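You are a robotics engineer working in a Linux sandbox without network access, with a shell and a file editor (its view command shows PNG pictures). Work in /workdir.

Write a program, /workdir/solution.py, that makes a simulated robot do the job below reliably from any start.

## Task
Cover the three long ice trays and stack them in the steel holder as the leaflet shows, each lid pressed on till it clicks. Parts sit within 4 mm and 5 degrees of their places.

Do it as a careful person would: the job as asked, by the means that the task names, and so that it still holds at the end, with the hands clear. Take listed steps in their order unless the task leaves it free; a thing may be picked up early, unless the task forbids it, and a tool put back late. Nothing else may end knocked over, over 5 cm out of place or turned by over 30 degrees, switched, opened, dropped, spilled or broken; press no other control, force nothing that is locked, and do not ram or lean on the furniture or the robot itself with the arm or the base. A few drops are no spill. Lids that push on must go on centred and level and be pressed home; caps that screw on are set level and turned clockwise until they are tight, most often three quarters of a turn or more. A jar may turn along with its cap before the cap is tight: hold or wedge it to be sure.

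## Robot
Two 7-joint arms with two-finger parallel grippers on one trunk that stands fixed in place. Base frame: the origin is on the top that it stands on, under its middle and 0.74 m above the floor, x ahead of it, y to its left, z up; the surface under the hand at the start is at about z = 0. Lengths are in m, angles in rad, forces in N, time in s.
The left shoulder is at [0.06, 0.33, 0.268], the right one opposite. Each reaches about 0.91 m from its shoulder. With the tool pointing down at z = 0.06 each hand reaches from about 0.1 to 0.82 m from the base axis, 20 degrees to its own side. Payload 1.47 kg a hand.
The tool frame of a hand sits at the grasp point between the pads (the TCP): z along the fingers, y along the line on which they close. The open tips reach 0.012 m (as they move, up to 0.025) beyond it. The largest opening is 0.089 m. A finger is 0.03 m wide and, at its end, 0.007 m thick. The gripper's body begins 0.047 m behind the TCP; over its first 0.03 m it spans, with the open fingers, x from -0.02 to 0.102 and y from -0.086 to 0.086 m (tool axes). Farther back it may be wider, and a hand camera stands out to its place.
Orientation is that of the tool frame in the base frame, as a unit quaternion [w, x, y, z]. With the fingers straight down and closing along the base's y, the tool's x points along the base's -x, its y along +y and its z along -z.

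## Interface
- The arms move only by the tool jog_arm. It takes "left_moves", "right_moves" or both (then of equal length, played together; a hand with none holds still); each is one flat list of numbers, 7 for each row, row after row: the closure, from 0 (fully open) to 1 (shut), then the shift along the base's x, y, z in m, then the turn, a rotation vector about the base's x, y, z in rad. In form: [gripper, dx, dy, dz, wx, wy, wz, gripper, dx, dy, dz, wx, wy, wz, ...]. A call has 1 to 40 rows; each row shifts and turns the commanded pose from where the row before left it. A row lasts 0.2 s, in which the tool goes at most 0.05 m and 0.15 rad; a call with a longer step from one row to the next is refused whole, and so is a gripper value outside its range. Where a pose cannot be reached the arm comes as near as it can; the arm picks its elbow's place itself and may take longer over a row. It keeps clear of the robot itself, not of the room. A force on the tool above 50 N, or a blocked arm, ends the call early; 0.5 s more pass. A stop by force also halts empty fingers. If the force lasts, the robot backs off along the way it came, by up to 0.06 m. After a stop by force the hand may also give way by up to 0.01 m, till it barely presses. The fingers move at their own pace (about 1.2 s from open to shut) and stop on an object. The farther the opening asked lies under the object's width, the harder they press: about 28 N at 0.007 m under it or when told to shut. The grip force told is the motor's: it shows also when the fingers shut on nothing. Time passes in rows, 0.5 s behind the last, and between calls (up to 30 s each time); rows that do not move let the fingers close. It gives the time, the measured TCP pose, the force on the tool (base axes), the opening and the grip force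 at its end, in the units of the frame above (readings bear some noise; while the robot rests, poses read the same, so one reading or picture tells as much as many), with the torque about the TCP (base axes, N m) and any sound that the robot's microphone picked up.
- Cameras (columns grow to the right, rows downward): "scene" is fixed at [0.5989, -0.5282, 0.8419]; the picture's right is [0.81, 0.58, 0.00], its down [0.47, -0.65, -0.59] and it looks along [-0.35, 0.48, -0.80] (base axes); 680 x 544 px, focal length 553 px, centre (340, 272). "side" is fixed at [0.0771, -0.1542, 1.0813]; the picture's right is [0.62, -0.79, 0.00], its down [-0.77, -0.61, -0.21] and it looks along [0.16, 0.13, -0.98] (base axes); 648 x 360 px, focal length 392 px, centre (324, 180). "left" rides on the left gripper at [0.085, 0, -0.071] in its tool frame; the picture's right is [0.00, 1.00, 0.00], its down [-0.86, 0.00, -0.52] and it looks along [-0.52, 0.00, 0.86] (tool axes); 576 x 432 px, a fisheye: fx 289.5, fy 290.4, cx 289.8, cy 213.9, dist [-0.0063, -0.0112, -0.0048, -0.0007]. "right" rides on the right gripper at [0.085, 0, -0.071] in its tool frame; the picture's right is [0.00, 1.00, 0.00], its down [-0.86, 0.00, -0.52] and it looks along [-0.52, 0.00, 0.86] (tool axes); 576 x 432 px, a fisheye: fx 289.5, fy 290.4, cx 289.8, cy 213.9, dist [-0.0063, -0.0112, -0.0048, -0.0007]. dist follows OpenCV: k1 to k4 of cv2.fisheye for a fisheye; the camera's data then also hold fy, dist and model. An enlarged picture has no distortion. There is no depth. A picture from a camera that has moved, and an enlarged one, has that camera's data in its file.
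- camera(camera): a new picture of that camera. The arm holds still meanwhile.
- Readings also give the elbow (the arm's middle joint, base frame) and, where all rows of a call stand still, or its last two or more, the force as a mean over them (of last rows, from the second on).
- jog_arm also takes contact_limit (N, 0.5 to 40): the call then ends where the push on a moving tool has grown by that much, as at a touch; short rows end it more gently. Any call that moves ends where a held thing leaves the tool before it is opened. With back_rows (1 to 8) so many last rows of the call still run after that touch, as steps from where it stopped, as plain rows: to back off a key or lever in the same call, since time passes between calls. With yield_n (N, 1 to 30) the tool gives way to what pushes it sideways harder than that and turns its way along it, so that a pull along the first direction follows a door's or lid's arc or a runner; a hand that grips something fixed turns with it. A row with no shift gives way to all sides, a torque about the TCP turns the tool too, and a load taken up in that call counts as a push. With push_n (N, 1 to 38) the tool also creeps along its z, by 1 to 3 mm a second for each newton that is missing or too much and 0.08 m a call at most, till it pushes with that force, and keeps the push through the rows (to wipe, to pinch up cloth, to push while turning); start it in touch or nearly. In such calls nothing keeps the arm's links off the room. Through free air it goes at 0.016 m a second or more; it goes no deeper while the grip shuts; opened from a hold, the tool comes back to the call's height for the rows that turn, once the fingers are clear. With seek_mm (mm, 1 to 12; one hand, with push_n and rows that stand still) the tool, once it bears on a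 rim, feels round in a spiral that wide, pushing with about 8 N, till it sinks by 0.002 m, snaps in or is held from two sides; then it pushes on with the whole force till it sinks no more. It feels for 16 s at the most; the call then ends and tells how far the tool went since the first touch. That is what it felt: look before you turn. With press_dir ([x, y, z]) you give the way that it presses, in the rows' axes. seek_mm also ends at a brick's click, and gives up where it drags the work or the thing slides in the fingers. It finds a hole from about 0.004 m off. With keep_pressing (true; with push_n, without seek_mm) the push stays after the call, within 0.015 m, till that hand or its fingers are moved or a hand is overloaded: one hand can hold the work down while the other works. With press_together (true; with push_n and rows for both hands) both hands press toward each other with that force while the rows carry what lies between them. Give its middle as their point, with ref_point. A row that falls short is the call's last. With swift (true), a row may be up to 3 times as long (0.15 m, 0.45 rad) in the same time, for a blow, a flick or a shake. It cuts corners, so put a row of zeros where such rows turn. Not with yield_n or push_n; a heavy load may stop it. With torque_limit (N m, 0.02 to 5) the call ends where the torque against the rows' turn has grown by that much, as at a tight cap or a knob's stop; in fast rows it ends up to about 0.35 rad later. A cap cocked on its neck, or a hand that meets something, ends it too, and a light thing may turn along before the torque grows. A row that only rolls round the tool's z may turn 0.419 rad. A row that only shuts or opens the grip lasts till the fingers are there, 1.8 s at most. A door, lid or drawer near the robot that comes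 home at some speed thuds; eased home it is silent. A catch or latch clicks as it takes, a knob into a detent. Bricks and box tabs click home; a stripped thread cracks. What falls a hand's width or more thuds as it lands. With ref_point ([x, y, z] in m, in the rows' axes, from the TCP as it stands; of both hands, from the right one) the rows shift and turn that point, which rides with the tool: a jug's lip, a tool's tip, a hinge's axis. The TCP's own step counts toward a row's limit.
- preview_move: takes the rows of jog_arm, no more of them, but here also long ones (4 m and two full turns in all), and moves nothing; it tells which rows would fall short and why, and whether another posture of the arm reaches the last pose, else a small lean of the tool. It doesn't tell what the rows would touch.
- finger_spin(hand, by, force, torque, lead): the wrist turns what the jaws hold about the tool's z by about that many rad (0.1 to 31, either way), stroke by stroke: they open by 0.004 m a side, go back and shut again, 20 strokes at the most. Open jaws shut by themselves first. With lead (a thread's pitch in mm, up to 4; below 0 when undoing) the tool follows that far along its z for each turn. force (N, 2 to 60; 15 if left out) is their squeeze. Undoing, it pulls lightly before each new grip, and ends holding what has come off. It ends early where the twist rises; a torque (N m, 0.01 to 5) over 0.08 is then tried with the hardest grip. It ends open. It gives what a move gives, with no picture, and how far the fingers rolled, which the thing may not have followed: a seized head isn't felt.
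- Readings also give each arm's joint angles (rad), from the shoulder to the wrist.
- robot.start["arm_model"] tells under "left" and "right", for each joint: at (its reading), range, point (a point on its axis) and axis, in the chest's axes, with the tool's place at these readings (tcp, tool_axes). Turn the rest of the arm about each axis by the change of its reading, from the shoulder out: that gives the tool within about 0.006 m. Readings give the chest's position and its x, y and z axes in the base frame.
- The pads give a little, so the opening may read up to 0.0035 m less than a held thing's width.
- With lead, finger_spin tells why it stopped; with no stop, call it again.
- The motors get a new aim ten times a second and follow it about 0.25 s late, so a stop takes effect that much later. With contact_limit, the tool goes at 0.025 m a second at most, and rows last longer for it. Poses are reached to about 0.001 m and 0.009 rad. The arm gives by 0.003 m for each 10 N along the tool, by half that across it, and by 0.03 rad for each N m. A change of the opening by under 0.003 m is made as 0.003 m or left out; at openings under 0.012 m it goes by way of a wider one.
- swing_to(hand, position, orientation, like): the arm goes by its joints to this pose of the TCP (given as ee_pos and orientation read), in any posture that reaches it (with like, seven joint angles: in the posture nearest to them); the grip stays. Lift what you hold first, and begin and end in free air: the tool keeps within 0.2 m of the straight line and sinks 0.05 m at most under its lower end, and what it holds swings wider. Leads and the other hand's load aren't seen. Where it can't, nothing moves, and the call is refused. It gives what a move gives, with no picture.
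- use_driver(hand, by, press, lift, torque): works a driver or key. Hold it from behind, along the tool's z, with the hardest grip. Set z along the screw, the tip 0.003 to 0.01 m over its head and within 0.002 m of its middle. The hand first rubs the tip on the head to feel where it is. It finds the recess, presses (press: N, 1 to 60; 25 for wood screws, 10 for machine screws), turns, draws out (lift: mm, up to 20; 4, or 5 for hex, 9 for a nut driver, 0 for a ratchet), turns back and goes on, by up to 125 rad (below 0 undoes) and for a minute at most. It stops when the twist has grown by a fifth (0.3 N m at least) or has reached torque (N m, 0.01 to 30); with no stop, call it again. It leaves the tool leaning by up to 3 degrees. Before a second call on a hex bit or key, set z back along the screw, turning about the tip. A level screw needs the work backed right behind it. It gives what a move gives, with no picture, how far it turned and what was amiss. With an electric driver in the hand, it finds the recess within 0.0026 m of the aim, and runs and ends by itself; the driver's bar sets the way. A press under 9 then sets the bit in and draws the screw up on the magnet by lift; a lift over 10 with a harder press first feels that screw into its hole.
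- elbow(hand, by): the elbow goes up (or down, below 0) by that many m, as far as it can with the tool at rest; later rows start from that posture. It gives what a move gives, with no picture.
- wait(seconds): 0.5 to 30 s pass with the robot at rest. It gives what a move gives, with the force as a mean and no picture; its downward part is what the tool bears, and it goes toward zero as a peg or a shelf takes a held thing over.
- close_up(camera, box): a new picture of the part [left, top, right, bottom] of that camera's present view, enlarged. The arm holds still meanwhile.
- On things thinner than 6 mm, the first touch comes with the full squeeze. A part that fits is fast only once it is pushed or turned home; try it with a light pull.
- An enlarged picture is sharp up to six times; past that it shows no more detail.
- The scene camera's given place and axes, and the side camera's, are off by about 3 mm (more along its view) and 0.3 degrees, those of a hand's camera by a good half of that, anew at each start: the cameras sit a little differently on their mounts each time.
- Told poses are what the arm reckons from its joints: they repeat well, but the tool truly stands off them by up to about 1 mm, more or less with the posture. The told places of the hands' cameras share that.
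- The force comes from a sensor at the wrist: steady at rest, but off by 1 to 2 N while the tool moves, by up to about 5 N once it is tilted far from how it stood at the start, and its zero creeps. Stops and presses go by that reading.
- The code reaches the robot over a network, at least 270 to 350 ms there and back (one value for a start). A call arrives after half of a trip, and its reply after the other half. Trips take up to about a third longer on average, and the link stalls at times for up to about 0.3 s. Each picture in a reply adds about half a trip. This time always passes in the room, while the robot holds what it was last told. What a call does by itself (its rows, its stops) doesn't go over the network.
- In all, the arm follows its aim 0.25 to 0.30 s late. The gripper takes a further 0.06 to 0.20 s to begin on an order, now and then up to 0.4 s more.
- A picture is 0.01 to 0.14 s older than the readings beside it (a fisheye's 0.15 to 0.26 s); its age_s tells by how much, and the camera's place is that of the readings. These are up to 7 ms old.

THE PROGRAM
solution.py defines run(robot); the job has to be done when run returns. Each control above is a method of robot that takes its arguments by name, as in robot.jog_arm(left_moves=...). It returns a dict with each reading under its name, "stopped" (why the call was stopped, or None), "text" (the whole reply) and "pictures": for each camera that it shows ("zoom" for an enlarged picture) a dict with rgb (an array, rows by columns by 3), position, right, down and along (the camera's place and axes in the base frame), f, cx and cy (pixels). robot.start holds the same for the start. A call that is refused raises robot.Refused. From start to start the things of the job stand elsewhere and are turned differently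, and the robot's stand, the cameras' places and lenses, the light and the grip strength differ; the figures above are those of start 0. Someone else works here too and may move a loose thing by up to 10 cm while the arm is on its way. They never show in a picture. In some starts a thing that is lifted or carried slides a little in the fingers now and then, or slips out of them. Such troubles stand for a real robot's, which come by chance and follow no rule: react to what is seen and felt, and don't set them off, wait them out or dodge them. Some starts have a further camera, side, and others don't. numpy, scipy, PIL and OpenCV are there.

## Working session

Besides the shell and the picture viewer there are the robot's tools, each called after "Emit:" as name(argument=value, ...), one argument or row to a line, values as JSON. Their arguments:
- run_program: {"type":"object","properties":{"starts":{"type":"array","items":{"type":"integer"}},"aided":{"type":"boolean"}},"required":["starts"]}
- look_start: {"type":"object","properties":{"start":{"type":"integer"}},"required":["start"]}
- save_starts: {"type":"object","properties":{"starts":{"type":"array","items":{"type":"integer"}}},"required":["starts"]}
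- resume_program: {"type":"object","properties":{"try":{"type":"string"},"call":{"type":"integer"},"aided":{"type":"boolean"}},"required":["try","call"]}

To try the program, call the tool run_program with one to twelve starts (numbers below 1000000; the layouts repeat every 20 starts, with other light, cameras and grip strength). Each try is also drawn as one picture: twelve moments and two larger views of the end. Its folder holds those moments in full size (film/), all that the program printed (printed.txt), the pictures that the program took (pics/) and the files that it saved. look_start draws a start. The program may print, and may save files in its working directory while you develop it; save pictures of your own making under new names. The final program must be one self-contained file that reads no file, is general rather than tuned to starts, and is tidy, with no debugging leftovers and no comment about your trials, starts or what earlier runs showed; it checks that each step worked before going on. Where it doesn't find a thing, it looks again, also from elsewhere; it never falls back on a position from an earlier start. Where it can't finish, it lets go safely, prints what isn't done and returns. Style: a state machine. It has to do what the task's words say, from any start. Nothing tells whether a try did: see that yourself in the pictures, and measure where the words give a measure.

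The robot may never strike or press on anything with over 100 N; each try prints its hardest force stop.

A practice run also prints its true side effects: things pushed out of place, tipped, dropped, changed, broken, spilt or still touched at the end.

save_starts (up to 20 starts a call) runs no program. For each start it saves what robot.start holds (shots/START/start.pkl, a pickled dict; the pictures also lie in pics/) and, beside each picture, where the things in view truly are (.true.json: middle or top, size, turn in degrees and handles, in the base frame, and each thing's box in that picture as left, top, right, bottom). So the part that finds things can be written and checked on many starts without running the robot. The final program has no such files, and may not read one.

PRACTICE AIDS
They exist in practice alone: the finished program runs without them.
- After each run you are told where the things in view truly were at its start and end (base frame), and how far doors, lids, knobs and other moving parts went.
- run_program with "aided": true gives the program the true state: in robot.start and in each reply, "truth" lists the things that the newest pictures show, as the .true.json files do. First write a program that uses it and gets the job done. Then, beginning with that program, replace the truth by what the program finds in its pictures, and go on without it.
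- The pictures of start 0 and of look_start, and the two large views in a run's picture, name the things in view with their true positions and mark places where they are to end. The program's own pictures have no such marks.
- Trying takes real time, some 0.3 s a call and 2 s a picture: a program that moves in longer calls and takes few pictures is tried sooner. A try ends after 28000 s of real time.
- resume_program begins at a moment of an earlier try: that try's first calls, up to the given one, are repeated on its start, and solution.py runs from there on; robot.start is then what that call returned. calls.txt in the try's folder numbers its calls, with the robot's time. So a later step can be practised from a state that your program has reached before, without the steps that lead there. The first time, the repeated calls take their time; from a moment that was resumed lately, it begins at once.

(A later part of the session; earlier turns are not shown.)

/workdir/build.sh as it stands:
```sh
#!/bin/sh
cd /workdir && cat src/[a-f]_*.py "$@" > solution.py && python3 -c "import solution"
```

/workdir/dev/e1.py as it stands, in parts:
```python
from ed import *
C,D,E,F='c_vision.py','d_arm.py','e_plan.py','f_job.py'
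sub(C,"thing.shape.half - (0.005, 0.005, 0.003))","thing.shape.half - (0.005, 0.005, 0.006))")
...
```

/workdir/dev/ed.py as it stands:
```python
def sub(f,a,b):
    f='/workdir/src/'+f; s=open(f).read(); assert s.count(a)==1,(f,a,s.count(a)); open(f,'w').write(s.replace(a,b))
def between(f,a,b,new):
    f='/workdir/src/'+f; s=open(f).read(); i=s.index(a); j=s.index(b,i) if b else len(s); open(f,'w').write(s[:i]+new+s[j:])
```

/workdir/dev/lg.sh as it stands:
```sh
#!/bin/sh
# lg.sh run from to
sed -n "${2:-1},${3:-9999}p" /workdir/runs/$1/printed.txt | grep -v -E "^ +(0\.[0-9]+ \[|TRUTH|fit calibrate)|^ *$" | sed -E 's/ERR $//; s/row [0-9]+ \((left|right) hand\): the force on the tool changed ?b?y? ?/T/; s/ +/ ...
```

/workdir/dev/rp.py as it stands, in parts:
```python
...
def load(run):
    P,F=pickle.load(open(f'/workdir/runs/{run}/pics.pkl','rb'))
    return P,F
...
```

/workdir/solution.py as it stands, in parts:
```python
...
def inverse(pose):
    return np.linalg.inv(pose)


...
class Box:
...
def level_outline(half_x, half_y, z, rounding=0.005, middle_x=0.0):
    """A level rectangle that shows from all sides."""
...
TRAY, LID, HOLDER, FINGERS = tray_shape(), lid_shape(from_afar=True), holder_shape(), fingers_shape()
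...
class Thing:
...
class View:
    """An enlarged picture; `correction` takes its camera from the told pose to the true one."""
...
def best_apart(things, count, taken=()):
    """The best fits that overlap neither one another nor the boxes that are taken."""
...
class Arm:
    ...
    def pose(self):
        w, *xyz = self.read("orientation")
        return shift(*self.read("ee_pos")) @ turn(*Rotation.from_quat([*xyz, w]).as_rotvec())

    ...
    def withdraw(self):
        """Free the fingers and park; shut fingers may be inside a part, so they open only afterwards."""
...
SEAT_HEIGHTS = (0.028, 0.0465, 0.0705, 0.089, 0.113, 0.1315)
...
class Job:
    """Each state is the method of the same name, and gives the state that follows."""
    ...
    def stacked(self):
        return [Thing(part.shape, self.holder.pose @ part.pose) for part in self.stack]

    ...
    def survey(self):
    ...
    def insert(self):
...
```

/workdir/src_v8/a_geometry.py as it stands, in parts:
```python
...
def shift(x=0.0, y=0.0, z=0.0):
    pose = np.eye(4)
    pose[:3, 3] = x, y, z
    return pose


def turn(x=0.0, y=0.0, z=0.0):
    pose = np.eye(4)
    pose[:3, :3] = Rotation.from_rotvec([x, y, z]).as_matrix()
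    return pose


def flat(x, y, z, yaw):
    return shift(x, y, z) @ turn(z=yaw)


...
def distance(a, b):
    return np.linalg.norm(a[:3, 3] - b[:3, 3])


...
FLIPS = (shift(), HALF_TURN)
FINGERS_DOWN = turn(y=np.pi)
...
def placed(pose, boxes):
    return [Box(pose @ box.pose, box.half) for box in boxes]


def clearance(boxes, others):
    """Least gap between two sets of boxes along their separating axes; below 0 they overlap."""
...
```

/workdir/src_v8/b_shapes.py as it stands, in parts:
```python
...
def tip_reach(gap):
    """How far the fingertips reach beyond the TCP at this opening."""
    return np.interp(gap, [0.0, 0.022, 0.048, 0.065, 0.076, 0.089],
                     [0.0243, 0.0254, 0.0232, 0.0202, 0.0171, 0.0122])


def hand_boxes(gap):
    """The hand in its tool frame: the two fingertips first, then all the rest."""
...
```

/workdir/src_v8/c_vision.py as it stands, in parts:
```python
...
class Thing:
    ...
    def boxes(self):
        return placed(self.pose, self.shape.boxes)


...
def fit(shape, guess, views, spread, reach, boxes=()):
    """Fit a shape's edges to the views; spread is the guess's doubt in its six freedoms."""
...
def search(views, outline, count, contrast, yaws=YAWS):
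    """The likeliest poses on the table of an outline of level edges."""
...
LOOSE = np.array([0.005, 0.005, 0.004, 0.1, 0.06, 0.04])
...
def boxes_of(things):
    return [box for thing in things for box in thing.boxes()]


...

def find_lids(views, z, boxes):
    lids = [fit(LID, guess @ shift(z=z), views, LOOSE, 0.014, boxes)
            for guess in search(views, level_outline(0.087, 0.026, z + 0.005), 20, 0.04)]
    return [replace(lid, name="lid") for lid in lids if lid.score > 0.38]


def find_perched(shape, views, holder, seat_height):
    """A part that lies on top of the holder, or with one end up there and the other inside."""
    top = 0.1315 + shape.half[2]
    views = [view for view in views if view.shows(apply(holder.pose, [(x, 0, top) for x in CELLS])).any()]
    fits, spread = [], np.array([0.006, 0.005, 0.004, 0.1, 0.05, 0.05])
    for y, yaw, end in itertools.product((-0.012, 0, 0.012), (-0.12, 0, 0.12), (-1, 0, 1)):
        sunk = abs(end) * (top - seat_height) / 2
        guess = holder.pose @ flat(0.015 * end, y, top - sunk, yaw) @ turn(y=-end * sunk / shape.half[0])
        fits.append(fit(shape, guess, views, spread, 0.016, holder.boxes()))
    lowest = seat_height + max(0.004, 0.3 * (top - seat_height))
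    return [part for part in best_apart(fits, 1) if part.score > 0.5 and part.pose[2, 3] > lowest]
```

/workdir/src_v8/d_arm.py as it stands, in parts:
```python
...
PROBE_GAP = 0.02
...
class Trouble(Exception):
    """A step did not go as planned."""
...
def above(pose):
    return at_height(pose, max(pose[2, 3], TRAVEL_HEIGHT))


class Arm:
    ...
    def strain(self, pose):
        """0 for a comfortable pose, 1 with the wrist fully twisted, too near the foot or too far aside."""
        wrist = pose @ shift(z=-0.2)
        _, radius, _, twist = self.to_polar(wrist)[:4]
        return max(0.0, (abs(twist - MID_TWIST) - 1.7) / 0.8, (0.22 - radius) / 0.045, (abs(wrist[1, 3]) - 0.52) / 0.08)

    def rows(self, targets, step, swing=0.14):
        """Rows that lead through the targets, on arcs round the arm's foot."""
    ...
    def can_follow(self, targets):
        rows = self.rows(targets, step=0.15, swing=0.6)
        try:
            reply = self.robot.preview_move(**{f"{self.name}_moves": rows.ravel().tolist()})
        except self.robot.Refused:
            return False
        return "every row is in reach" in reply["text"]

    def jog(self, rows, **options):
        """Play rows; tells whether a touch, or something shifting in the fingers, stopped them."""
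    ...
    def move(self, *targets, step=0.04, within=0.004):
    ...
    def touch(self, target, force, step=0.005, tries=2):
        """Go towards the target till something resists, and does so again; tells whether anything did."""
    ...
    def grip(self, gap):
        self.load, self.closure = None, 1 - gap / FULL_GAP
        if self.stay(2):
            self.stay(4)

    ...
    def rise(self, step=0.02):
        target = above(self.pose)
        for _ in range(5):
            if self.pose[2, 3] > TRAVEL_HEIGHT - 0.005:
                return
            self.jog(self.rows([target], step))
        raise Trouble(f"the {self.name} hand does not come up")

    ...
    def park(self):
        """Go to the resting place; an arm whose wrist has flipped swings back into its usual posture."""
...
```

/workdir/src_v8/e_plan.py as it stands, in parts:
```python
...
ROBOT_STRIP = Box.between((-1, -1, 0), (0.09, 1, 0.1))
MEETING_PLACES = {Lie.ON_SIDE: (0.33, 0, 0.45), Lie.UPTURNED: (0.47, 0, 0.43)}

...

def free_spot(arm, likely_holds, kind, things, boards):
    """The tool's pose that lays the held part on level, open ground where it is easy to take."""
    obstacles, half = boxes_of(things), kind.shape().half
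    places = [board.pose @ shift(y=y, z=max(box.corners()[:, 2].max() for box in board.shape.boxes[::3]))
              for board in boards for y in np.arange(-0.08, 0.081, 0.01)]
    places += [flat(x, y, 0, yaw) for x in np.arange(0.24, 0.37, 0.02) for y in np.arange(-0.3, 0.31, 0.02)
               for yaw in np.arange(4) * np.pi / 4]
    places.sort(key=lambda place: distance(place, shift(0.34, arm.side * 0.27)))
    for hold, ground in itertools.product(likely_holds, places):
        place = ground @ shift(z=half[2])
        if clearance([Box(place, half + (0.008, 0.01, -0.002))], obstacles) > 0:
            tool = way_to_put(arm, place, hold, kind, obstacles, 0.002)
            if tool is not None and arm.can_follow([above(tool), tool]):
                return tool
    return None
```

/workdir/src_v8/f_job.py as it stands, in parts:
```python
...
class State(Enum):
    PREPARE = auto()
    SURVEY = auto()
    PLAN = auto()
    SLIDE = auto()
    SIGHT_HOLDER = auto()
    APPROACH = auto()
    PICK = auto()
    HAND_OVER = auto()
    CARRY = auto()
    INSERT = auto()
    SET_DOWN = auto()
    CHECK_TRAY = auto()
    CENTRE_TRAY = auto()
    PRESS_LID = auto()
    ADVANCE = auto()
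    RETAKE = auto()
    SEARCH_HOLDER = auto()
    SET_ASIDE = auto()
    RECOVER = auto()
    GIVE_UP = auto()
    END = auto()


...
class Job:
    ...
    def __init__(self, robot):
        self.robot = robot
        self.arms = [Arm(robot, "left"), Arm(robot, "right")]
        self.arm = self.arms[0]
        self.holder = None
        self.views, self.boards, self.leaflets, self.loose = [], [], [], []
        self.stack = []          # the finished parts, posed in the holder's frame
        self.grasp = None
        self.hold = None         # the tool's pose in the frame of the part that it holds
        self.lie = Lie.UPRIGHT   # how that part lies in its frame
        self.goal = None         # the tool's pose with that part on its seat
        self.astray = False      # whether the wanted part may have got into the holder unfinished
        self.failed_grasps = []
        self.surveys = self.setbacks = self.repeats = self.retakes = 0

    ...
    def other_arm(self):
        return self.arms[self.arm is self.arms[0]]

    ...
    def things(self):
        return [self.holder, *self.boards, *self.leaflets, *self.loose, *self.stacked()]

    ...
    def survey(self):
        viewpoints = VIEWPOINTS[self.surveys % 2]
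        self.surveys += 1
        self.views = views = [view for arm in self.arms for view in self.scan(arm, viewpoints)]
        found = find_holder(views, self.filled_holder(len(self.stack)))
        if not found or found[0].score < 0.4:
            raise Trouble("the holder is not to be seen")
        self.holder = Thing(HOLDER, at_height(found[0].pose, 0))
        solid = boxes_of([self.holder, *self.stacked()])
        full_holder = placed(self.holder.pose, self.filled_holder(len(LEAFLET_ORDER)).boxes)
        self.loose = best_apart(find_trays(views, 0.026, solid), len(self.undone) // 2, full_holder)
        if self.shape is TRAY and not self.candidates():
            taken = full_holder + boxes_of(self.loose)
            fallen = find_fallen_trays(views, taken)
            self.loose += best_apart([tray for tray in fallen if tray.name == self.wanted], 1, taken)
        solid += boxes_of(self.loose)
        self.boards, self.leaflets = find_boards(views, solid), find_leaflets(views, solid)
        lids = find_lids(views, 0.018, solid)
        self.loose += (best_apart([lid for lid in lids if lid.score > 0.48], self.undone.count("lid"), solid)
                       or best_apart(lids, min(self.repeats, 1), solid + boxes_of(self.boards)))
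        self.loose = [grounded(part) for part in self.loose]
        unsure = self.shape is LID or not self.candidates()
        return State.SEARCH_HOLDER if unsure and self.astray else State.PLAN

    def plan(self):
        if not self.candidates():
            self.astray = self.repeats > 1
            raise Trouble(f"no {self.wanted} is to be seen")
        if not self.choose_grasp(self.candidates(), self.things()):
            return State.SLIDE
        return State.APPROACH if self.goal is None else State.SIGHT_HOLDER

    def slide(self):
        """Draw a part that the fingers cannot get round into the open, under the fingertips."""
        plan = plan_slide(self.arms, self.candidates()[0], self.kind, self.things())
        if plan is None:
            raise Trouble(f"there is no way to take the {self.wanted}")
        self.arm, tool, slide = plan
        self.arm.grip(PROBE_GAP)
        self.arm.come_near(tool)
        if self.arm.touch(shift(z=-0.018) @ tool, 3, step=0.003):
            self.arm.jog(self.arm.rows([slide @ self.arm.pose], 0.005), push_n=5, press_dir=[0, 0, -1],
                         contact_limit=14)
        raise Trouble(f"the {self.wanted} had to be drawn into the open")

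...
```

View /workdir/dev/m1.png

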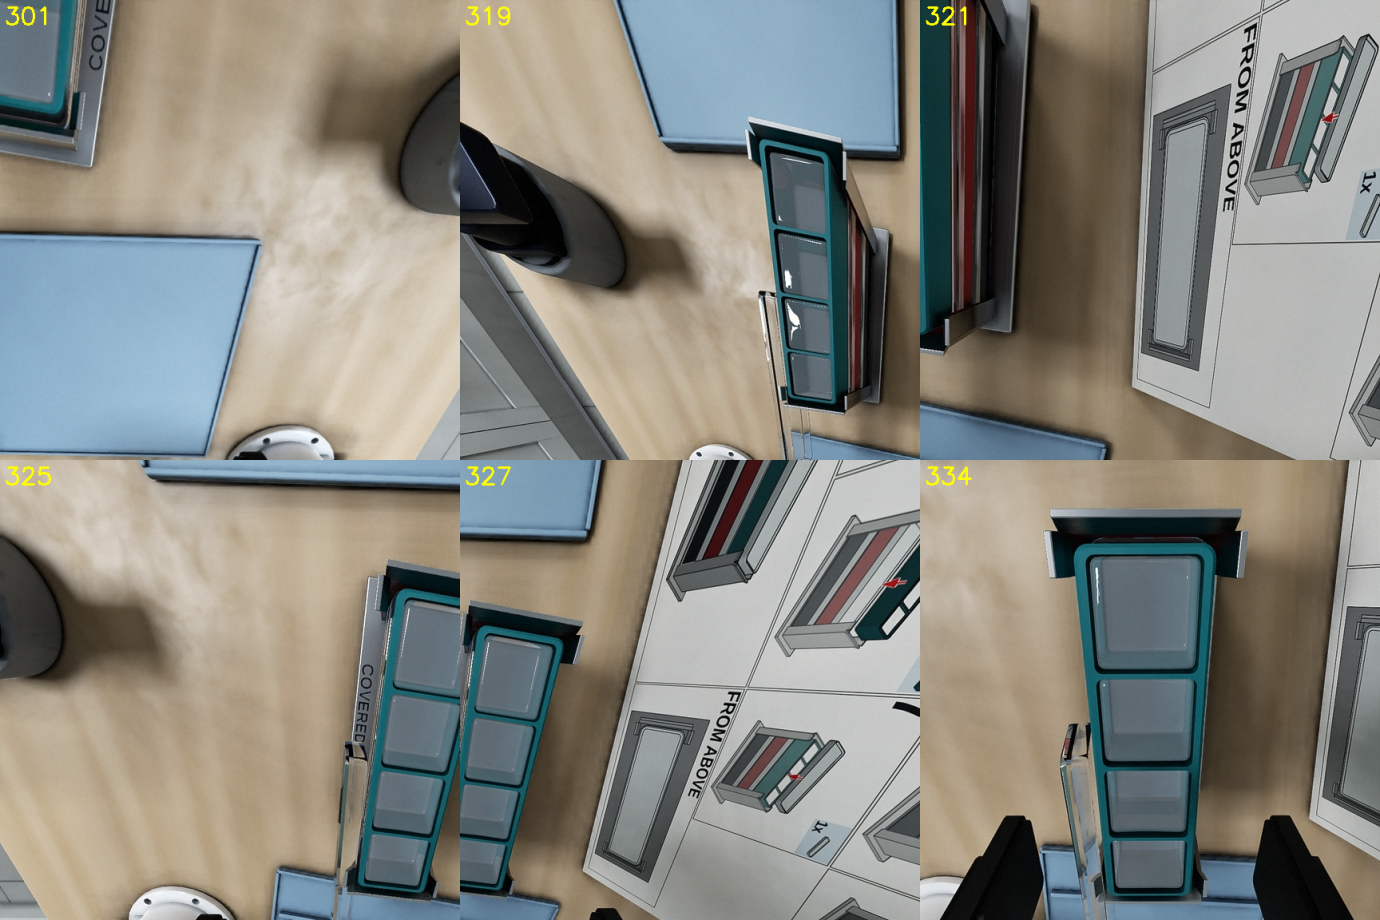

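View /workdir/dev/m.png

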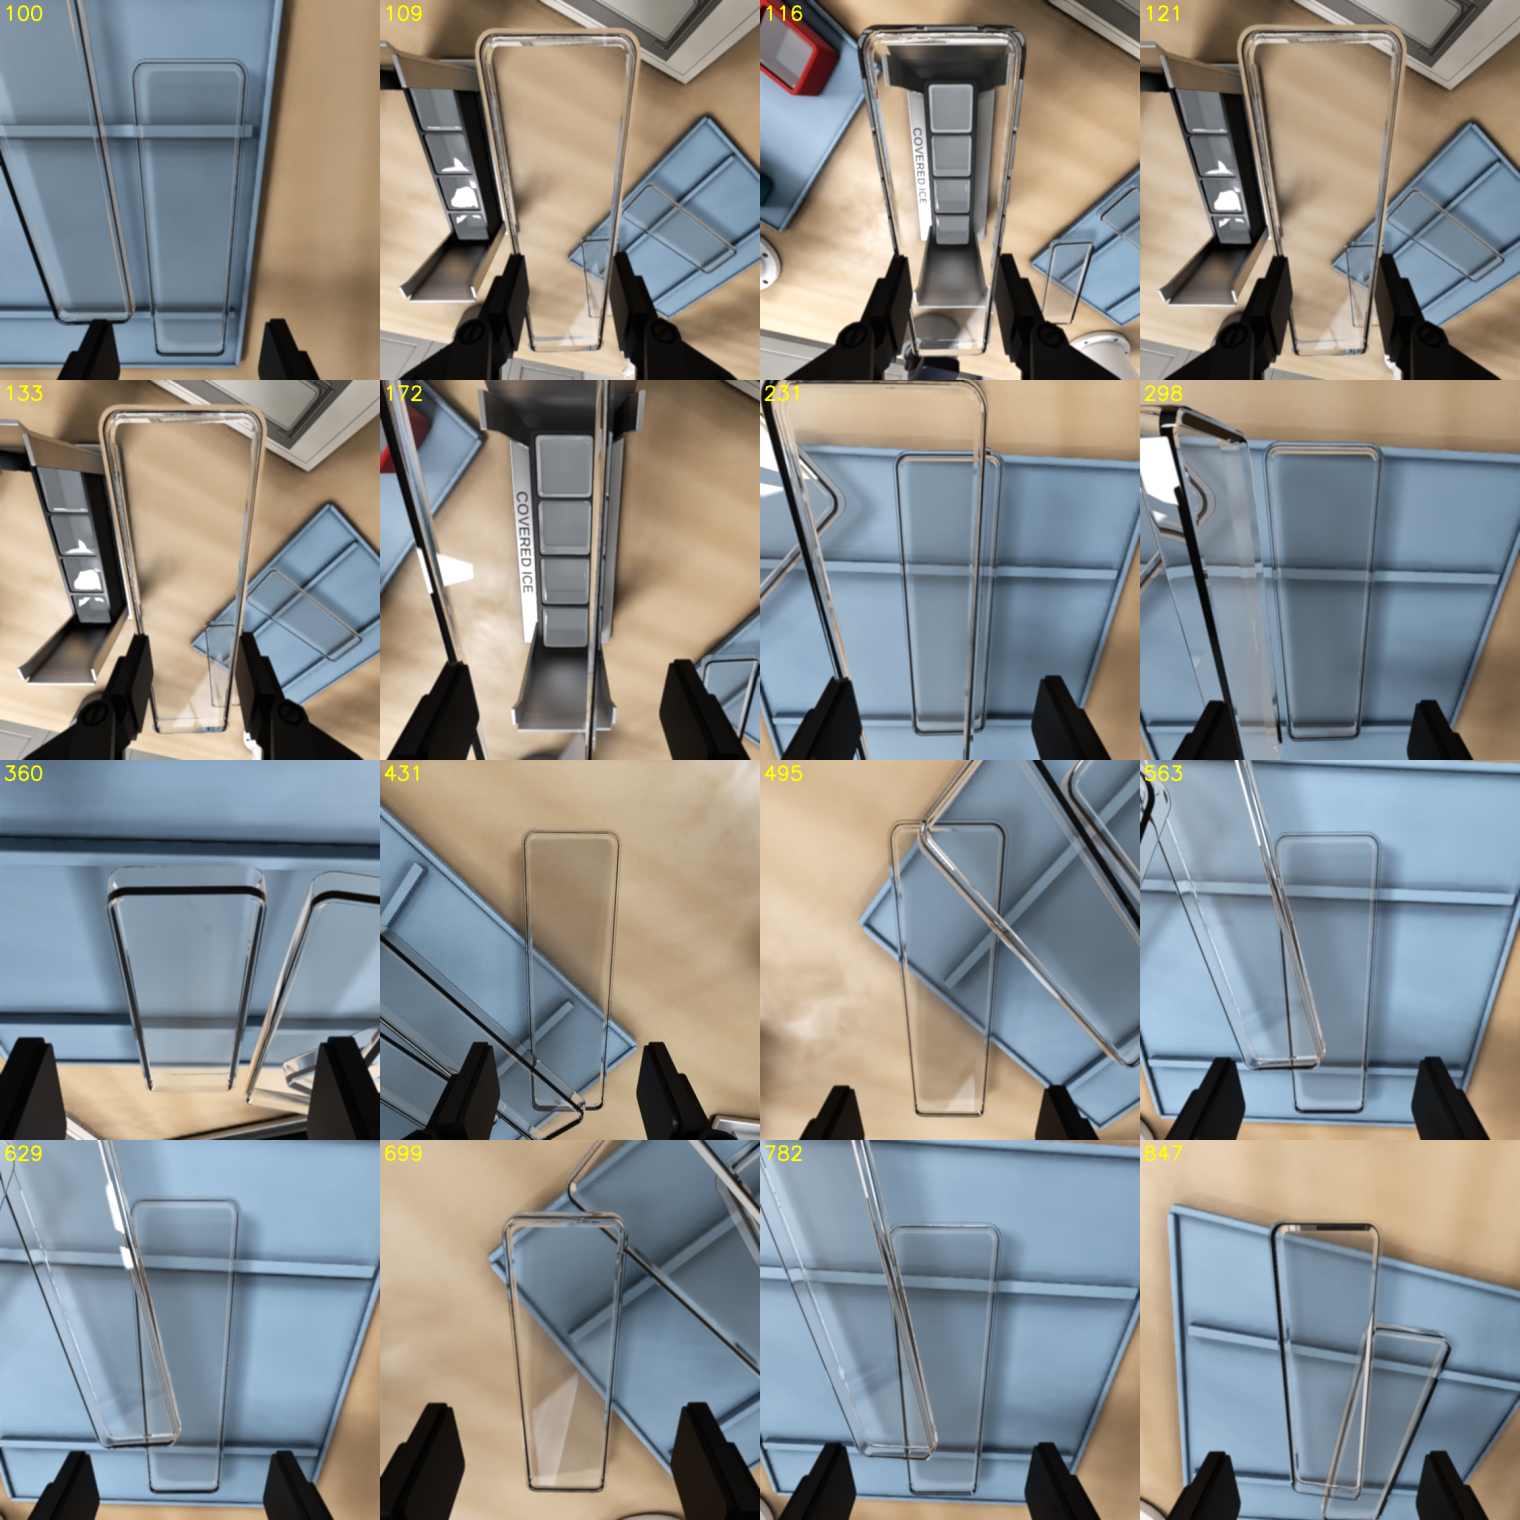

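```bash
cd /workdir/dev && python - <<'E'
from ed import *
sub('e_plan.py','''MEETING_PLACES = ''','''BRUSH_LEVELS = ((0.085, 0.0), (0.027, 0.35))    # height of the fingertips, and outward lean of the hand
MEETING_PLACES = ''')
sub('e_plan.py','''def free_spot(''','''def plan_brush(arms, holder, side, level, way, things):
    """An arm, and a clear path for its shut fingers close along one side of the holder; or None."""
    out, run = np.roll((0.096, 0.034), side) + (0.0195, 0.05)
    height, lean = level
    middle = holder.pose @ turn(z=side * np.pi / 2) @ shift(out, 0, height) @ turn(y=lean)
    obstacles = [ROBOT_STRIP, *boxes_of(things)]
    for arm, flip in itertools.product(sorted(arms, key=lambda arm: distance(middle, shift(*arm.foot))), FLIPS):
        poses = [middle @ shift(y=way * y) @ flip @ FINGERS_DOWN @ shift(z=-tip_reach(PROBE_GAP))
                 for y in np.linspace(-run, run, 15)]
        stretches = itertools.groupby(poses, lambda pose: arm.strain(pose) < 1
                                      and clearance(placed(pose, hand_boxes(PROBE_GAP)), obstacles) > 0.002)
        path = max((list(stretch) for clear, stretch in stretches if clear), key=len, default=[])
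        if len(path) > 7 and arm.can_follow([above(path[0]), *path, above(path[-1])]):
            return arm, path
    return None


def free_spot(''')
sub('f_job.py','''    SLIDE = auto()
''','''    BRUSH = auto()
    SLIDE = auto()
''')
sub('f_job.py','''            self.astray = self.repeats > 1
            raise Trouble(f"no {self.wanted} is to be seen")
''','''            self.astray = self.repeats > 1
            if self.repeats > 2:
                return State.BRUSH
            raise Trouble(f"no {self.wanted} is to be seen")
''')
sub('f_job.py','''    def slide(self):
''','''    def brush(self):
        """Stroke lightly past the holder's sides, so that a part that hangs or leans there comes to lie flat."""
        level, way = BRUSH_LEVELS[self.brushes % 2], (-1) ** (self.brushes // 2)
        self.brushes += 1
        for side in range(4):
            plan = plan_brush(self.arms, self.holder, side, level, way, self.things())
            if plan:
                self.arm, path = plan
                self.other_arm.park()
                self.arm.grip(PROBE_GAP)
                self.arm.move(above(path[0]), within=0.001)
                if not self.arm.touch(path[0], 3):
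                    self.arm.jog(self.arm.rows(path[1:], 0.005), contact_limit=3)
                self.arm.rise()
        raise Trouble(f"no {self.wanted} is to be seen")

    def slide(self):
''')
sub('f_job.py','''self.surveys = self.setbacks = ''','''self.surveys = self.brushes = self.setbacks = ''')
E
cd .. && ./build.sh dev/hook.py dev/res.py && awk 'length>120{print FILENAME": "FNR}' src/*.py; sed -n 276,286p runs/037_start96/calls.txt; cat dev/inject.py dev/inject2.py
```

```text
276 463.0 s preview_move
277 466.3 s jog_arm
278 467.9 s jog_arm
279 469.8 s jog_arm
280 470.1 s preview_move
281 473.5 s jog_arm
282 475.3 s jog_arm
283 475.6 s preview_move
284 477.2 s jog_arm
285 477.5 s close_up
286 478.0 s close_up


# ---- dev: drop parts on the way, to practise the recovery
_spy=Spy.__getattr__
class Inj: rng=None; left=4; rows=None
def _ga(s,n):
    f=_spy(s,n)
    if n!='jog_arm': return f
    def g(**k):
        j=Dev.job; a=j.arm
        if Inj.rng is None: Inj.rng=np.random.default_rng(int(s.start['pictures']['left']['rgb'].sum())+SEED)
        if not a.load or Dev.state not in('pick','carry','insert'): Inj.rows=None; return f(**k)
        if Inj.rows is None: Inj.rows=Inj.rng.integers(*SPAN) if Inj.left and Inj.rng.random()<CHANCE else 999
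        key=a.name+'_moves'; R=np.array(k[key]).reshape(-1,7)
        if Inj.rows<len(R):
            R[Inj.rows:,0]=1-0.062/0.089; k[key]=R.ravel().tolist(); Inj.left-=1; Inj.rows=999
            r=f(**k); r2=s.wait(seconds=1.0); T=s.camera(camera='scene').get('truth') or []
            print('inject:',j.wanted,Dev.state,[(t['centre'],t['tilt']) for t in T if 'long' in t['name'] and j.wanted[:3] in t['name']])
            return {**r,**{q:v for q,v in r2.items() if q.startswith(a.name)}}
        Inj.rows-=len(R); return f(**k)
    return g
Spy.__getattr__=_ga
MOST_SETBACKS=8; SEED=0; CHANCE=0.45; SPAN=(5,30)


# ---- dev: drop parts half over the holder
class Inj: rng=None; todo=None
_carry=Job.carry
def _c2(s):
    r=_carry(s)
    if Inj.rng is None:
        Inj.rng=np.random.default_rng(int(s.robot.start['pictures']['left']['rgb'].sum())+SEED); Inj.todo=set(Inj.rng.choice([1,2,3,3,4,5,5],3))
    if len(s.stack) not in Inj.todo: return r
    Inj.todo.discard(len(s.stack)); a=s.arm; y=Inj.rng.uniform(*YS)
    to=min((shift(*a.pose[:3,1]*y*k)@a.pose for k in(1,-1)),key=lambda p:distance(p,s.grasp.part.pose))
    a.move(to); k=a.load; a.grip(0.062); a.load=k; s.robot.wait(seconds=1.0); T=s.robot.camera(camera='scene').get('truth') or []
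    H=[_tp(t) for t in T if 'holder' in t['name']]
    print('inject:',s.wanted,'%.3f'%y,[((apply(inverse(H[0]),t['centre'])*1000+(0,0,65)).round().tolist(),round(np.degrees(wrap(np.radians(t['yaw'])-yaw_of(H[0]),np.pi))),t['tilt']) for t in T if 'long' in t['name'] and s.wanted[:3] in t['name'] and distance(_tp(t),H[0])<.2 and not(t['tilt']==0 and abs(t['centre'][2]-np.array((1,)+SEAT_HEIGHTS[:len(s.stack)])).min()<.002)])
    a.stay(1)
Job.carry=_c2
MOST_SETBACKS=12; SEED=0; YS=(0.005,0.08)
```

Emit:
resume_program(
  try="037_start96",
  call=284,
  aided=true,
)

```text
start 96: the program ran to its end; ended at 1309 s after 577 calls; force stops 0; side effects: none; picture: runs/038_start96/film.png
truly, at the start (base frame, m): steel freezer holder middle [0.32, -0.09, 0.065], turned -99.0 degrees; long black ice tray middle [0.273, 0.186, 0.028], turned -91.0 degrees; long red ice tray middle [0.356, 0.184, 0.028], turned -91.0 degrees; long teal ice tray middle [0.19, 0.188, 0.028], turned -91.0 degrees; long milky lid middle [0.184, -0.385, 0.022], turned 85.0 degrees; long milky lid middle [0.285, -0.369, 0.022], turned -107.0 degrees; long milky lid middle [0.361, -0.404, 0.022], turned -103.0 degrees; ice tray leaflet middle [0.549, -0.034, 0.133], turned -91.0 degrees; blue tray board middle [0.273, 0.186, 0.006], turned -91.0 degrees; blue lid board middle [0.28, -0.385, 0.008], turned -103.0 degrees
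truly, at the end (base frame, m): steel freezer holder middle [0.32, -0.09, 0.065], turned -98.0 degrees; long black ice tray middle [0.32, -0.09, 0.028], turned -98.0 degrees; long red ice tray middle [0.321, -0.09, 0.071], turned -98.0 degrees; long teal ice tray middle [0.32, -0.09, 0.113], turned -98.0 degrees; long milky lid middle [0.32, -0.09, 0.132], turned -98.0 degrees; long milky lid middle [0.32, -0.09, 0.047], turned -98.0 degrees; long milky lid middle [0.321, -0.09, 0.089], turned -98.0 degrees; blue lid board middle [0.279, -0.381, 0.008], turned -102.0 degrees; blue tray board middle [0.273, 0.186, 0.006], turned -91.0 degrees
```

```bash
cd /workdir; dev/lg.sh 038_start96 1 999 170; grep TRUTH runs/038_start96/printed.txt | sed -E 's/\([^()]*(black|red|teal|steel)[^()]*\),?//g' | cut -c1-330
```

```text
[0s call 0] prepare 5
 parked left [ 0.9 -1.5 -1. 2.3 -0.7 1.9 -1.2]
[482s call 4] survey 5
 parked left [ 1.1 -1.7 -0.9 2.3 -0.8 2. -1.1]
 parked right [ 0.7 -1.2 -1. 2.4 -0.5 1.7 -1.4]
[527s call 56] plan 5
plan: no lid is to be seen
[527s call 56] recover 5
[547s call 58] survey 5
 parked left [ 1.1 -1.7 -0.9 2.3 -0.8 2. -1. ]
 parked right [ 0.8 -1.3 -1. 2.3 -0.6 1.7 -1.4]
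[589s call 106] plan 5
plan: no lid is to be seen
[589s call 106] recover 5
[606s call 108] survey 5
 parked left [ 1.1 -1.7 -0.9 2.3 -0.8 2. -1.1]
 parked right [ 1. -1.6 -0.9 2.3 -0.7 2. -1.1]
[650s call 160] plan 5
plan: no lid is to be seen
[650s call 160] recover 5
[670s call 162] survey 5
 parked left [ 1.1 -1.7 -0.9 2.3 -0.8 2. -1.1]
 parked right [ 1.1 -1.7 -0.9 2.3 -0.8 2. -1.1]
[710s call 210] search_holder 5
[733s call 214] press_lid 5
 jog {'contact_limit': 3} T z 0.1584 [-0.1 -0.4 13.9] F [-0.1 1. 0.6] 0.0196 0.4
 jog {'contact_limit': 3} T z 0.1584 [-0.3 -0.4 13.9] F [-0.1 1.5 0.5] 0.0196 0.4
 parked right [ 1.1 -1.7 -0.9 2.3 -0.8 2. -1.1]
[762s call 229] plan 5
 grasp right off [-0. 0. 11.] lean -0.00 open 0.074 True UPRIGHT strain 0.00
[762s call 229] brush 5
 preview 21 right hand would fall short: row 5, 6, 7, 8, 9, 10, 11, 12, 13, 14 (row 5: the arm would meet the other arm; short by 0.074 m and 0.192 rad; another posture o
 preview 21 right hand would fall short: row 5, 6, 7, 8, 9, 10, 11, 12, 13, 14, 15 (row 5: the arm would meet the other arm; short by 0.058 m and 0.122 rad; another postu
 short ['left hand out of reach, approached as far as the arm can: row 6 (row 6: joint 1 at its end (1 is at the shoulder); short by 0.005 m and 0.0 rad)'] [ 3. -0.6 -1.8
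 jog {'contact_limit': 3} T z 0.1114 F [ 0.5 -0.6 3.6] 0.0196 0.1
 preview 19 right hand would fall short: row 4, 5, 6, 7, 8, 9, 10, 11, 12, 13, 14, 15, 16, 17, 18, 19 (row 4: the arm would meet the other arm; short by 0.088 m and 0.0 r
 preview 18 right hand would fall short: row 8, 9, 10, 11, 12, 13 (row 8: the arm would meet the other arm; short by 0.086 m and 0.0 rad; another posture of the arm reach
 preview 19 left hand would fall short: row 1, 2, 3, 4, 5, 6, 7, 8, 9, 10, 11, 12, 13, 14, 15, 16, 17, 18, 19 (row 1: joint 1 at its end (1 is at the shoulder); short by 
 preview 20 right hand would fall short: row 8, 9, 10, 11, 12, 13, 14, 15, 16, 17, 18, 19, 20 (row 8: the arm would meet the other arm; short by 0.006 m and 0.0 rad; no c
 preview 20 right hand would fall short: row 8, 9, 10, 11, 12, 13, 14, 15, 16, 17, 18, 19, 20 (row 8: the arm would meet the other arm; short by 0.008 m and 0.0 rad; no c
 preview 22 left hand would fall short: row 1, 2, 3, 4, 5, 6, 7, 8, 9, 10, 11, 12 (row 1: joint 1 at its end (1 is at the shoulder); short by 0.008 m and 0.175 rad; anoth
 preview 18 left hand would fall short: row 1, 2, 3, 4, 5, 6, 7, 8 (row 1: joint 1 at its end (1 is at the shoulder); short by 0.06 m and 0.0 rad; another posture of the 
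brush: no lid is to be seen
[808s call 252] recover 5
 parked left [ 1.1 -1.7 -0.9 2.3 -0.8 2. -1.1]
[820s call 256] survey 5
 parked left [ 1.1 -1.7 -0.9 2.3 -0.8 2. -1. ]
 parked right [ 1.1 -1.7 -0.9 2.3 -0.8 2. -1. ]
 lid 0.50 [ 339.7 -307.1 6.5] [ -98.2 -108.5 -7.5 77.6 0. 175. ]
[863s call 308] search_holder 5
[891s call 312] press_lid 5
 jog {'contact_limit': 3} T z 0.1583 [-0.9 -1.4 13.8] F [ 0. 1.3 -0.1] 0.0199 0.0
 jog {'contact_limit': 3} T z 0.1582 [-1. -1.3 13.7] F [-0.2 1.2 1. ] 0.0199 0.1
 parked right [ 1.1 -1.7 -0.9 2.3 -0.8 2. -1. ]
[920s call 327] plan 5
 grasp right off [-0. 0. 11.] lean -0.00 open 0.074 True UPRIGHT strain 0.00
[920s call 327] slide 5
 jog {'contact_limit': 3} T z 0.0330 F [-0.2 1.3 0. ] 0.0196 0.5
 jog {'contact_limit': 3} T z 0.0330 F [ 0.1 1.4 -0.3] 0.0196 0.1
 jog {'push_n': 5, 'press_dir': [0, 0, -1], 'contact_limit': 14} T z 0.0328 F [-0.1 1.6 0.1] 0.0196 0.1
slide: the lid had to be drawn into the open
[943s call 334] recover 5
 parked right [ 1.1 -1.7 -0.9 2.3 -0.8 2. -1. ]
[954s call 339] survey 5
 parked left [ 1.1 -1.7 -0.9 2.3 -0.8 2. -1. ]
 parked right [ 1.1 -1.7 -0.9 2.3 -0.8 2. -1.1]
 lid 0.61 [ 232. -209.3 18.6] [ -2.3 -1.1 4.6 0.1 4.9 175. ]
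[998s call 387] plan 5
 grasp right off [14. -0. 9.7] lean 0.10 open 0.074 True UPRIGHT strain 0.49
[1018s call 389] sight_holder 5
 fit fit_seated_tray 0.84 moved [ 0.1 0. 0.3 -0. 0. 0.2] ERR [ 0.1 -0.1 0.3 -0.3 0. 0. ]
[1020s call 391] approach 5
 fit approach 0.41 moved [ 2. 0.1 -0. -0. -0. 0. ] ERR [ -0.3 -1. 4.4 0.1 4.8 175. ]
[1028s call 394] pick 5
[1038s call 399] carry 5
 fit carry 0.59 moved [ 0.2 2.1 0. -0. 0. -0.3] ERR [ 0.2 2. 0. -0.8 0. 0. ]
 fit fit_held 0.91 moved [ 1.1 -0.3 -1.7 0. -0.4 0.1] ERR [ -0.4 -0.1 2.4 -0.3 0.4 179. ] x1
[1047s call 410] insert 5
[1050s call 412] set_down 5
 jog {'contact_limit': 4} T z 0.1585 [ 0.6 0.4 11. ] F [-0.1 1.3 0.8] 0.0389 1.7
 jog {'contact_limit': 4} T z 0.1612 [ 0.4 0.5 13.7] F [-0.6 -0.2 7.3] 0.0496 24.4
 jog {'contact_limit': 4} T z 0.1590 [ 1.1 0.5 11.5] F [0. 0.5 1.1] 0.0532 28.3
 jog {'contact_limit': 4} T z 0.1590 [ 1. 0.4 11.5] F [0.1 0.5 1.3] 0.0532 27.9
[1062s call 421] press_lid 5
 jog {'contact_limit': 3} T z 0.1676 [-17.6 0.3 20.1] F [-0.4 1.2 1.1] 0.0437 0.8
 jog {'contact_limit': 3} T z 0.1674 [-17.5 0.9 19.9] F [-0.5 1.2 0.8] 0.0437 0.3
 jog {'contact_limit': 3} T z 0.1610 [-17.5 0.6 13.5] F [-0.4 1.3 1.1] 0.0196 0.2
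 jog {'contact_limit': 3} T z 0.1610 [-17.6 0.6 13.5] F [-0.3 1.3 1. ] 0.0196 0.0
 parked right [ 1. -1.6 -0.9 2.3 -0.7 2. -1.1]
[1092s call 438] retake 5
[1105s call 443] hand_over 5
 parked right [ 1.1 -1.7 -0.9 2.3 -0.8 2. -1.1]
 fit fit_held 0.94 moved [-0.7 0.2 -2.9 0. -2.9 -0.1] ERR [ 0. -0. -0.3 -0. 25.9 154. ] x1
 fit fit_seated_tray 0.80 moved [ 1. 0.3 0.1 0. -0.2 0.1] ERR [ 0.6 -0.1 0.1 -0.2 0.2 0. ]
 parked left [ 1.1 -1.7 -0.9 2.3 -0.8 2. -1. ]
 parked right [ 1.1 -1.7 -0.9 2.3 -0.8 2. -1. ]
 parked left [ 0.9 -1.4 -1. 2.3 -0.6 1.8 -1.3]
[1154s call 466] carry 5
 jog {} row 1 (left hand): the held thing left the tool; th  z 0.2613 F [-0.5 -0.1 2. ] 0.0347 0.1
carry: the part slipped out of the fingers
[1155s call 469] recover 5
[1160s call 472] survey 5
 parked left [ 1.1 -1.7 -0.9 2.3 -0.8 2. -1.1]
 parked right [ 1.1 -1.7 -0.9 2.3 -0.8 2. -1.1]
 lid 0.72 [301.7 444.3 6.5] [ 1.5 1.1 -0.5 0.5 0. 0. ]
[1201s call 524] plan 5
 grasp left off [-0. 0. -5.] lean -0.00 open 0.074 True UPRIGHT strain 0.00
[1224s call 526] sight_holder 5
 fit fit_seated_tray 0.81 moved [ 1.5 0.3 0.3 -0. -0.2 0.2] ERR [ 0.2 0. 0.3 -0.2 0.2 0. ]
[1229s call 528] approach 5
 fit approach 0.58 moved [-0.3 -0.7 -0.1 -0. 0.1 -0.4] ERR [ 1.2 0.4 -0.6 0.1 0.1 0. ]
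[1239s call 531] pick 5
[1249s call 535] carry 5
 fit carry 0.79 moved [ 1.3 -1.2 -0. -0. -0. -0.1] ERR [ 0.9 -1.3 -0. -0.5 0. 0. ]
 fit fit_held 0.91 moved [ 0.9 -0.2 -0.9 0. 0.1 0.1] ERR [ 0.7 0.4 -0.4 -0.4 0.2 0. ] x1
[1261s call 546] insert 5
[1264s call 548] set_down 5
 jog {'contact_limit': 4} T z 0.1500 [ 0.6 0.2 -1.4] F [-0.6 -0.5 3.2] 0.0532 28.1
 jog {'contact_limit': 4} T z 0.1499 [ 0.2 0.1 -1.5] F [-0.6 -0.7 2.7] 0.0532 28.0
[1276s call 555] press_lid 5
 jog {'contact_limit': 3} T z 0.1632 [ 0.5 -1.3 11.8] F [-0.7 -0.4 3. ] 0.0437 0.1
 jog {'contact_limit': 3} T z 0.1632 [ 0.5 -0.9 11.8] F [-0.2 -0.4 3.3] 0.0437 0.2
 jog {'contact_limit': 3} T z 0.1620 [ 0.6 -0.6 10.6] F [-0.6 -0.3 3.2] 0.0196 0.1
 jog {'contact_limit': 3} T z 0.1622 [ 0.6 0.1 10.8] F [-0.5 -0.6 3.1] 0.0196 0.0
 jog {'push_n': 10}  z 0.1617 [ 0.1 0. 10.3] F [ 0.1 -0.3 9.5] 0.0196 0.1
 jog {'push_n': 18} | heard snap z 0.1603 [ 0.1 -0.1 8.9] F [ 0.4 1.5 17.3] 0.0199 0.5
[1301s call 569] advance 6
 parked left [ 0.9 -1.5 -1. 2.3 -0.7 1.9 -1.2]
All three trays are covered and stacked.
FINAL [(0.0, 0.0, 28, 0, 0), (0.0, 0.0, 47, 0, 0), (-0.1, 1.0, 71, 0, 0), (-0.1, 1.0, 89, 0, 0), (0.0, 0.0, 113, 0, 0), (0.0, 0.0, 132, 0, 0)]
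RESULT 6 setbacks 6 cpu 135
      TRUTH [(' free', [0.32, -0.09, 0.065], -98.0, 0),    ('milky', [0.273, -0.171, 0.106], 83.0, 84), ('milky', [0.32, -0.09, 0.047], -98.0, 0), ('milky', [0.321, -0.09, 0.089], -98.0, 0)]
      TRUTH [(' free', [0.32, -0.09, 0.065], -98.0, 0),    ('milky', [0.273, -0.171, 0.106], 83.0, 84), ('milky', [0.32, -0.09, 0.047], -98.0, 0), ('milky', [0.321, -0.09, 0.089], -98.0, 0)]
      TRUTH [(' free', [0.32, -0.09, 0.065], -98.0, 0),    ('milky', [0.273, -0.171, 0.106], 83.0, 84), ('milky', [0.32, -0.09, 0.047], -98.0, 0), ('milky', [0.321, -0.09, 0.089], -98.0, 0)]
      TRUTH [(' free', [0.32, -0.09, 0.065], -98.0, 0),    ('milky', [0.233, -0.207, 0.014], 89.0, 175), ('milky', [0.32, -0.09, 0.047], -98.0, 0), ('milky', [0.321, -0.09, 0.089], -98.0, 0)]
      TRUTH [(' free', [0.32, -0.09, 0.065], -98.0, 0),    ('milky', [0.231, -0.207, 0.014], 88.0, 175), ('milky', [0.32, -0.09, 0.047], -98.0, 0), ('milky', [0.321, -0.09, 0.089], -98.0, 0)]
      TRUTH [(' free', [0.32, -0.09, 0.065], -98.0, 0),    ('milky', [0.303, 0.443, 0.007], -80.0, 0), ('milky', [0.32, -0.09, 0.047], -98.0, 0), ('milky', [0.321, -0.09, 0.089], -98.0, 0)]
```

```bash
cd /workdir && ./build.sh && cat > dev/t22.py <<'E'
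# lid candidates of every saved survey with truth: score, true?, clearance from the boards
import sys,pickle,glob,time,os; sys.path.insert(0,'/workdir')
import solution as S, numpy as np, cv2
from multiprocessing import Pool
cv2.setNumThreads(1)
class R:
    start={}; Refused=IOError
FL=S.find_lids
def one(a):
    run,k=a
    P,_=pickle.load(open(f'/workdir/runs/{run}/pics.pkl','rb')); V=[]; T={}
    for p in P:
        if p['state']=='survey' and p['survey']==k:
            p['rgb']=cv2.imdecode(p['rgb'],1); lev=p['level']
            V.append(S.View(p,p['tool']@p['mount']@S.inverse(p['tool']),[S.Box(b.pose,b.half+0.001) for b in S.placed(p['tool'],S.hand_boxes(p['gap'])[:-1])]))
            T.update({tuple(t['centre']):t for t in p['truth'] if 'milky' in t['name']})
    got=[]
    S.find_lids=lambda *a:(got.extend(FL(*a)),got)[1]
    j=S.Job(R()); j.scan=lambda a,v:V if a.name=='left' else []
    j.stack=[S.Thing(S.LID if i%2 else S.TRAY,S.shift(z=S.SEAT_HEIGHTS[i])) for i in range(lev)]
    try: j.survey()
    except S.Trouble: return None
    return dict(run=run,k=k,level=lev,truth=list(T.values()),lids=[(l.pose,l.score) for l in got],boards=[(b.pose,b.half) for b in S.boxes_of(j.boards)],
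                solid=[(b.pose,b.half) for b in S.boxes_of([j.holder,*j.stacked(),*[t for t in j.loose if t.name!='lid']])])
if __name__=='__main__':
    jobs=[]
    for a in sys.argv[1:]:
        for d in sorted(glob.glob(f'/workdir/runs/{a}*/pics.pkl')):
            P,_=pickle.load(open(d,'rb'))
            ks=sorted({p['survey'] for p in P if p['state']=='survey' and p['truth']})
            jobs+=[(d.split('/')[-2],k) for k in (ks if a=='038' else ks[:3])]
    print(len(jobs),flush=True)
    with Pool(os.cpu_count()) as p: out=[r for r in p.imap(one,jobs) if r]
    pickle.dump(out,open('/workdir/dev/lids22.pkl','wb'))
E
nproc; ls runs/*/pics.pkl | cut -d/ -f2 | cut -d_ -f1 | uniq -c | tr '\n' ' '; time OMP_NUM_THREADS=1 OPENBLAS_NUM_THREADS=1 python dev/t22.py 038 029 031 032 033 034
```

```text
2
      1 011       1 012       6 016       6 017       8 018      12 019      10 020      12 021       1 022       2 023       3 025       8 028       8 029       8 031       1 032       1 033       1 034      12 035       1 038 59
Still running in the background as job /tmp/bash_jobs.1000/31af2d2bac39 (pid 3469).
```

```bash
cd /workdir && cat > dev/t23.py <<'E'
import sys,pickle; sys.path.insert(0,'/workdir')
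import solution as S, numpy as np
np.set_printoptions(suppress=True,precision=0)
D=pickle.load(open('dev/lids22.pkl','rb')); rows=[]
for d in D:
    B=[S.Box(*b) for b in d['boards']]; solid=[S.Box(*b) for b in d['solid']]
    for l in S.best_apart([S.Thing(S.LID,p,s) for p,s in d['lids']],9,solid):
        t=min(d['truth'],key=lambda t:np.linalg.norm(t['centre'][:2]-l.pose[:2,3]))
        e=(l.pose[:3,3]-t['centre'])*1000
        c=S.clearance([S.Box(l.pose,S.LID.half-(.005,.005,.006))],B)
        rows.append((l.score,np.hypot(*e[:2])<10,c*1000,d['run'],d['k'],e,l.pose[2,3]*1000))
print(len(rows),'true',sum(r[1] for r in rows))
for r in sorted(rows,key=lambda r:-r[0]):
    if (not r[1] and r[0]>.42) or (r[1] and (r[2]<1 or r[0]<.52)): print('%.2f %s clr %.1f'%r[:3],*r[3:6],'z %.0f'%r[6])
E
python dev/t23.py
```

```text
162 true 109
0.91 True clr -2.7 029_start41 1 [ 0.  1. -1.] z 13
0.81 True clr -1.6 031_start40 1 [-1. -2.  0.] z 15
0.78 True clr -0.8 031_start40 0 [-0. -3.  0.] z 15
0.77 True clr -2.0 029_start40 1 [-1. -2.  0.] z 15
0.75 True clr -2.4 029_start41 2 [-0.  1. -0.] z 14
0.75 True clr 0.3 029_start41 0 [1. 0. 0.] z 14
0.74 True clr -0.2 029_start40 0 [-0. -3.  0.] z 15
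0.70 True clr -1.9 029_start40 2 [-1. -3.  0.] z 15
0.69 False clr -2.1 031_start50 1 [  75. -128.  -13.] z 9
0.57 False clr -2.3 031_start44 0 [-28. -91. -11.] z 11
0.57 False clr -3.8 029_start48 1 [  3. -93. -13.] z 9
0.56 False clr -3.2 038_start96 5 [104. -95.  -6.] z 8
0.55 False clr -6.6 031_start40 0 [-17. -97. -18.] z 4
0.52 False clr -0.2 029_start40 0 [-16. -97. -13.] z 9
0.52 False clr -2.0 029_start44 0 [-28. -91. -12.] z 10
0.51 False clr -4.5 038_start96 4 [ 107. -100.   -6.] z 8
0.50 False clr -0.2 031_start49 0 [ 73. -99.  -8.] z 11
0.48 False clr -4.5 029_start45 0 [-49. -82. -14.] z 8
0.48 True clr 6.3 038_start96 4 [-1. -1.  2.] z 16
0.45 False clr -3.0 031_start50 1 [  7. -86.  -3.] z 8
0.45 False clr -3.9 031_start48 0 [-57. -76. -13.] z 9
0.45 False clr 1.2 029_start41 0 [-44. -87. -12.] z 10
0.44 False clr 97.5 038_start96 1 [157. -30. -69.] z 20
0.44 False clr -3.1 029_start48 0 [  6. -86. -11.] z 11
0.43 False clr -4.0 029_start45 1 [149. -94.  -9.] z 8
0.43 False clr -2.0 029_start48 1 [ -5.  95. -13.] z 9
```

```bash
cd /workdir/dev && python - <<'E'
from ed import *
between('c_vision.py','def find_lids(','def find_perched(','''def find_lids(views, z, boxes, boards):
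    """A board's own edges can look like a lid, so a fit whose middle is sunk into a board counts for less."""
    lids = [fit(LID, guess @ shift(z=z), views, LOOSE, 0.014, boxes)
            for guess in search(views, level_outline(0.087, 0.026, z + 0.005), 20, 0.04)]
    slabs = [board.boxes()[0] for board in boards]
    for lid in lids:
        if clearance([Box(lid.pose, np.full(3, 0.004))], slabs) < 0:
            lid.score -= 0.2
    return [replace(lid, name="lid") for lid in lids if lid.score > 0.38]


''')
sub('f_job.py','find_lids(views, 0.018, solid)','find_lids(views, 0.018, solid, self.boards)')
sub('f_job.py','''                self.other_arm.park()
                self.arm.grip(PROBE_GAP)
''','''                self.arm.grip(PROBE_GAP)
''')
sub('f_job.py','''contact_limit=3)
                self.arm.rise()
''','''contact_limit=3)
                self.arm.withdraw()
''')
E
cd .. && ./build.sh && cat > dev/t24.py <<'E'
import sys,pickle; sys.path.insert(0,'/workdir')
import solution as S, numpy as np
D=pickle.load(open('dev/lids22.pkl','rb'))
for pen in (0,.2):
  T=F=0
  for d in D:
    B=[S.Box(*b) for b in d['boards'] if b[1][0]>.1 and b[1][1]>.1]; solid=[S.Box(*b) for b in d['solid']]
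    for l in S.best_apart([S.Thing(S.LID,p,s-pen*(S.clearance([S.Box(p,np.full(3,.004))],B)<0)) for p,s in d['lids']],9,solid):
        if l.score>.48:
            ok=min(np.linalg.norm(t['centre'][:2]-l.pose[:2,3]) for t in d['truth'])<.01; T+=ok; F+=not ok
            if pen and not ok: print(d['run'],l.score)
  print(pen,T,F)
E
python dev/t24.py; ./build.sh dev/hook.py dev/res.py
```

```text
0 108 9
031_start50 0.49465226266595536
0.2 108 1
```

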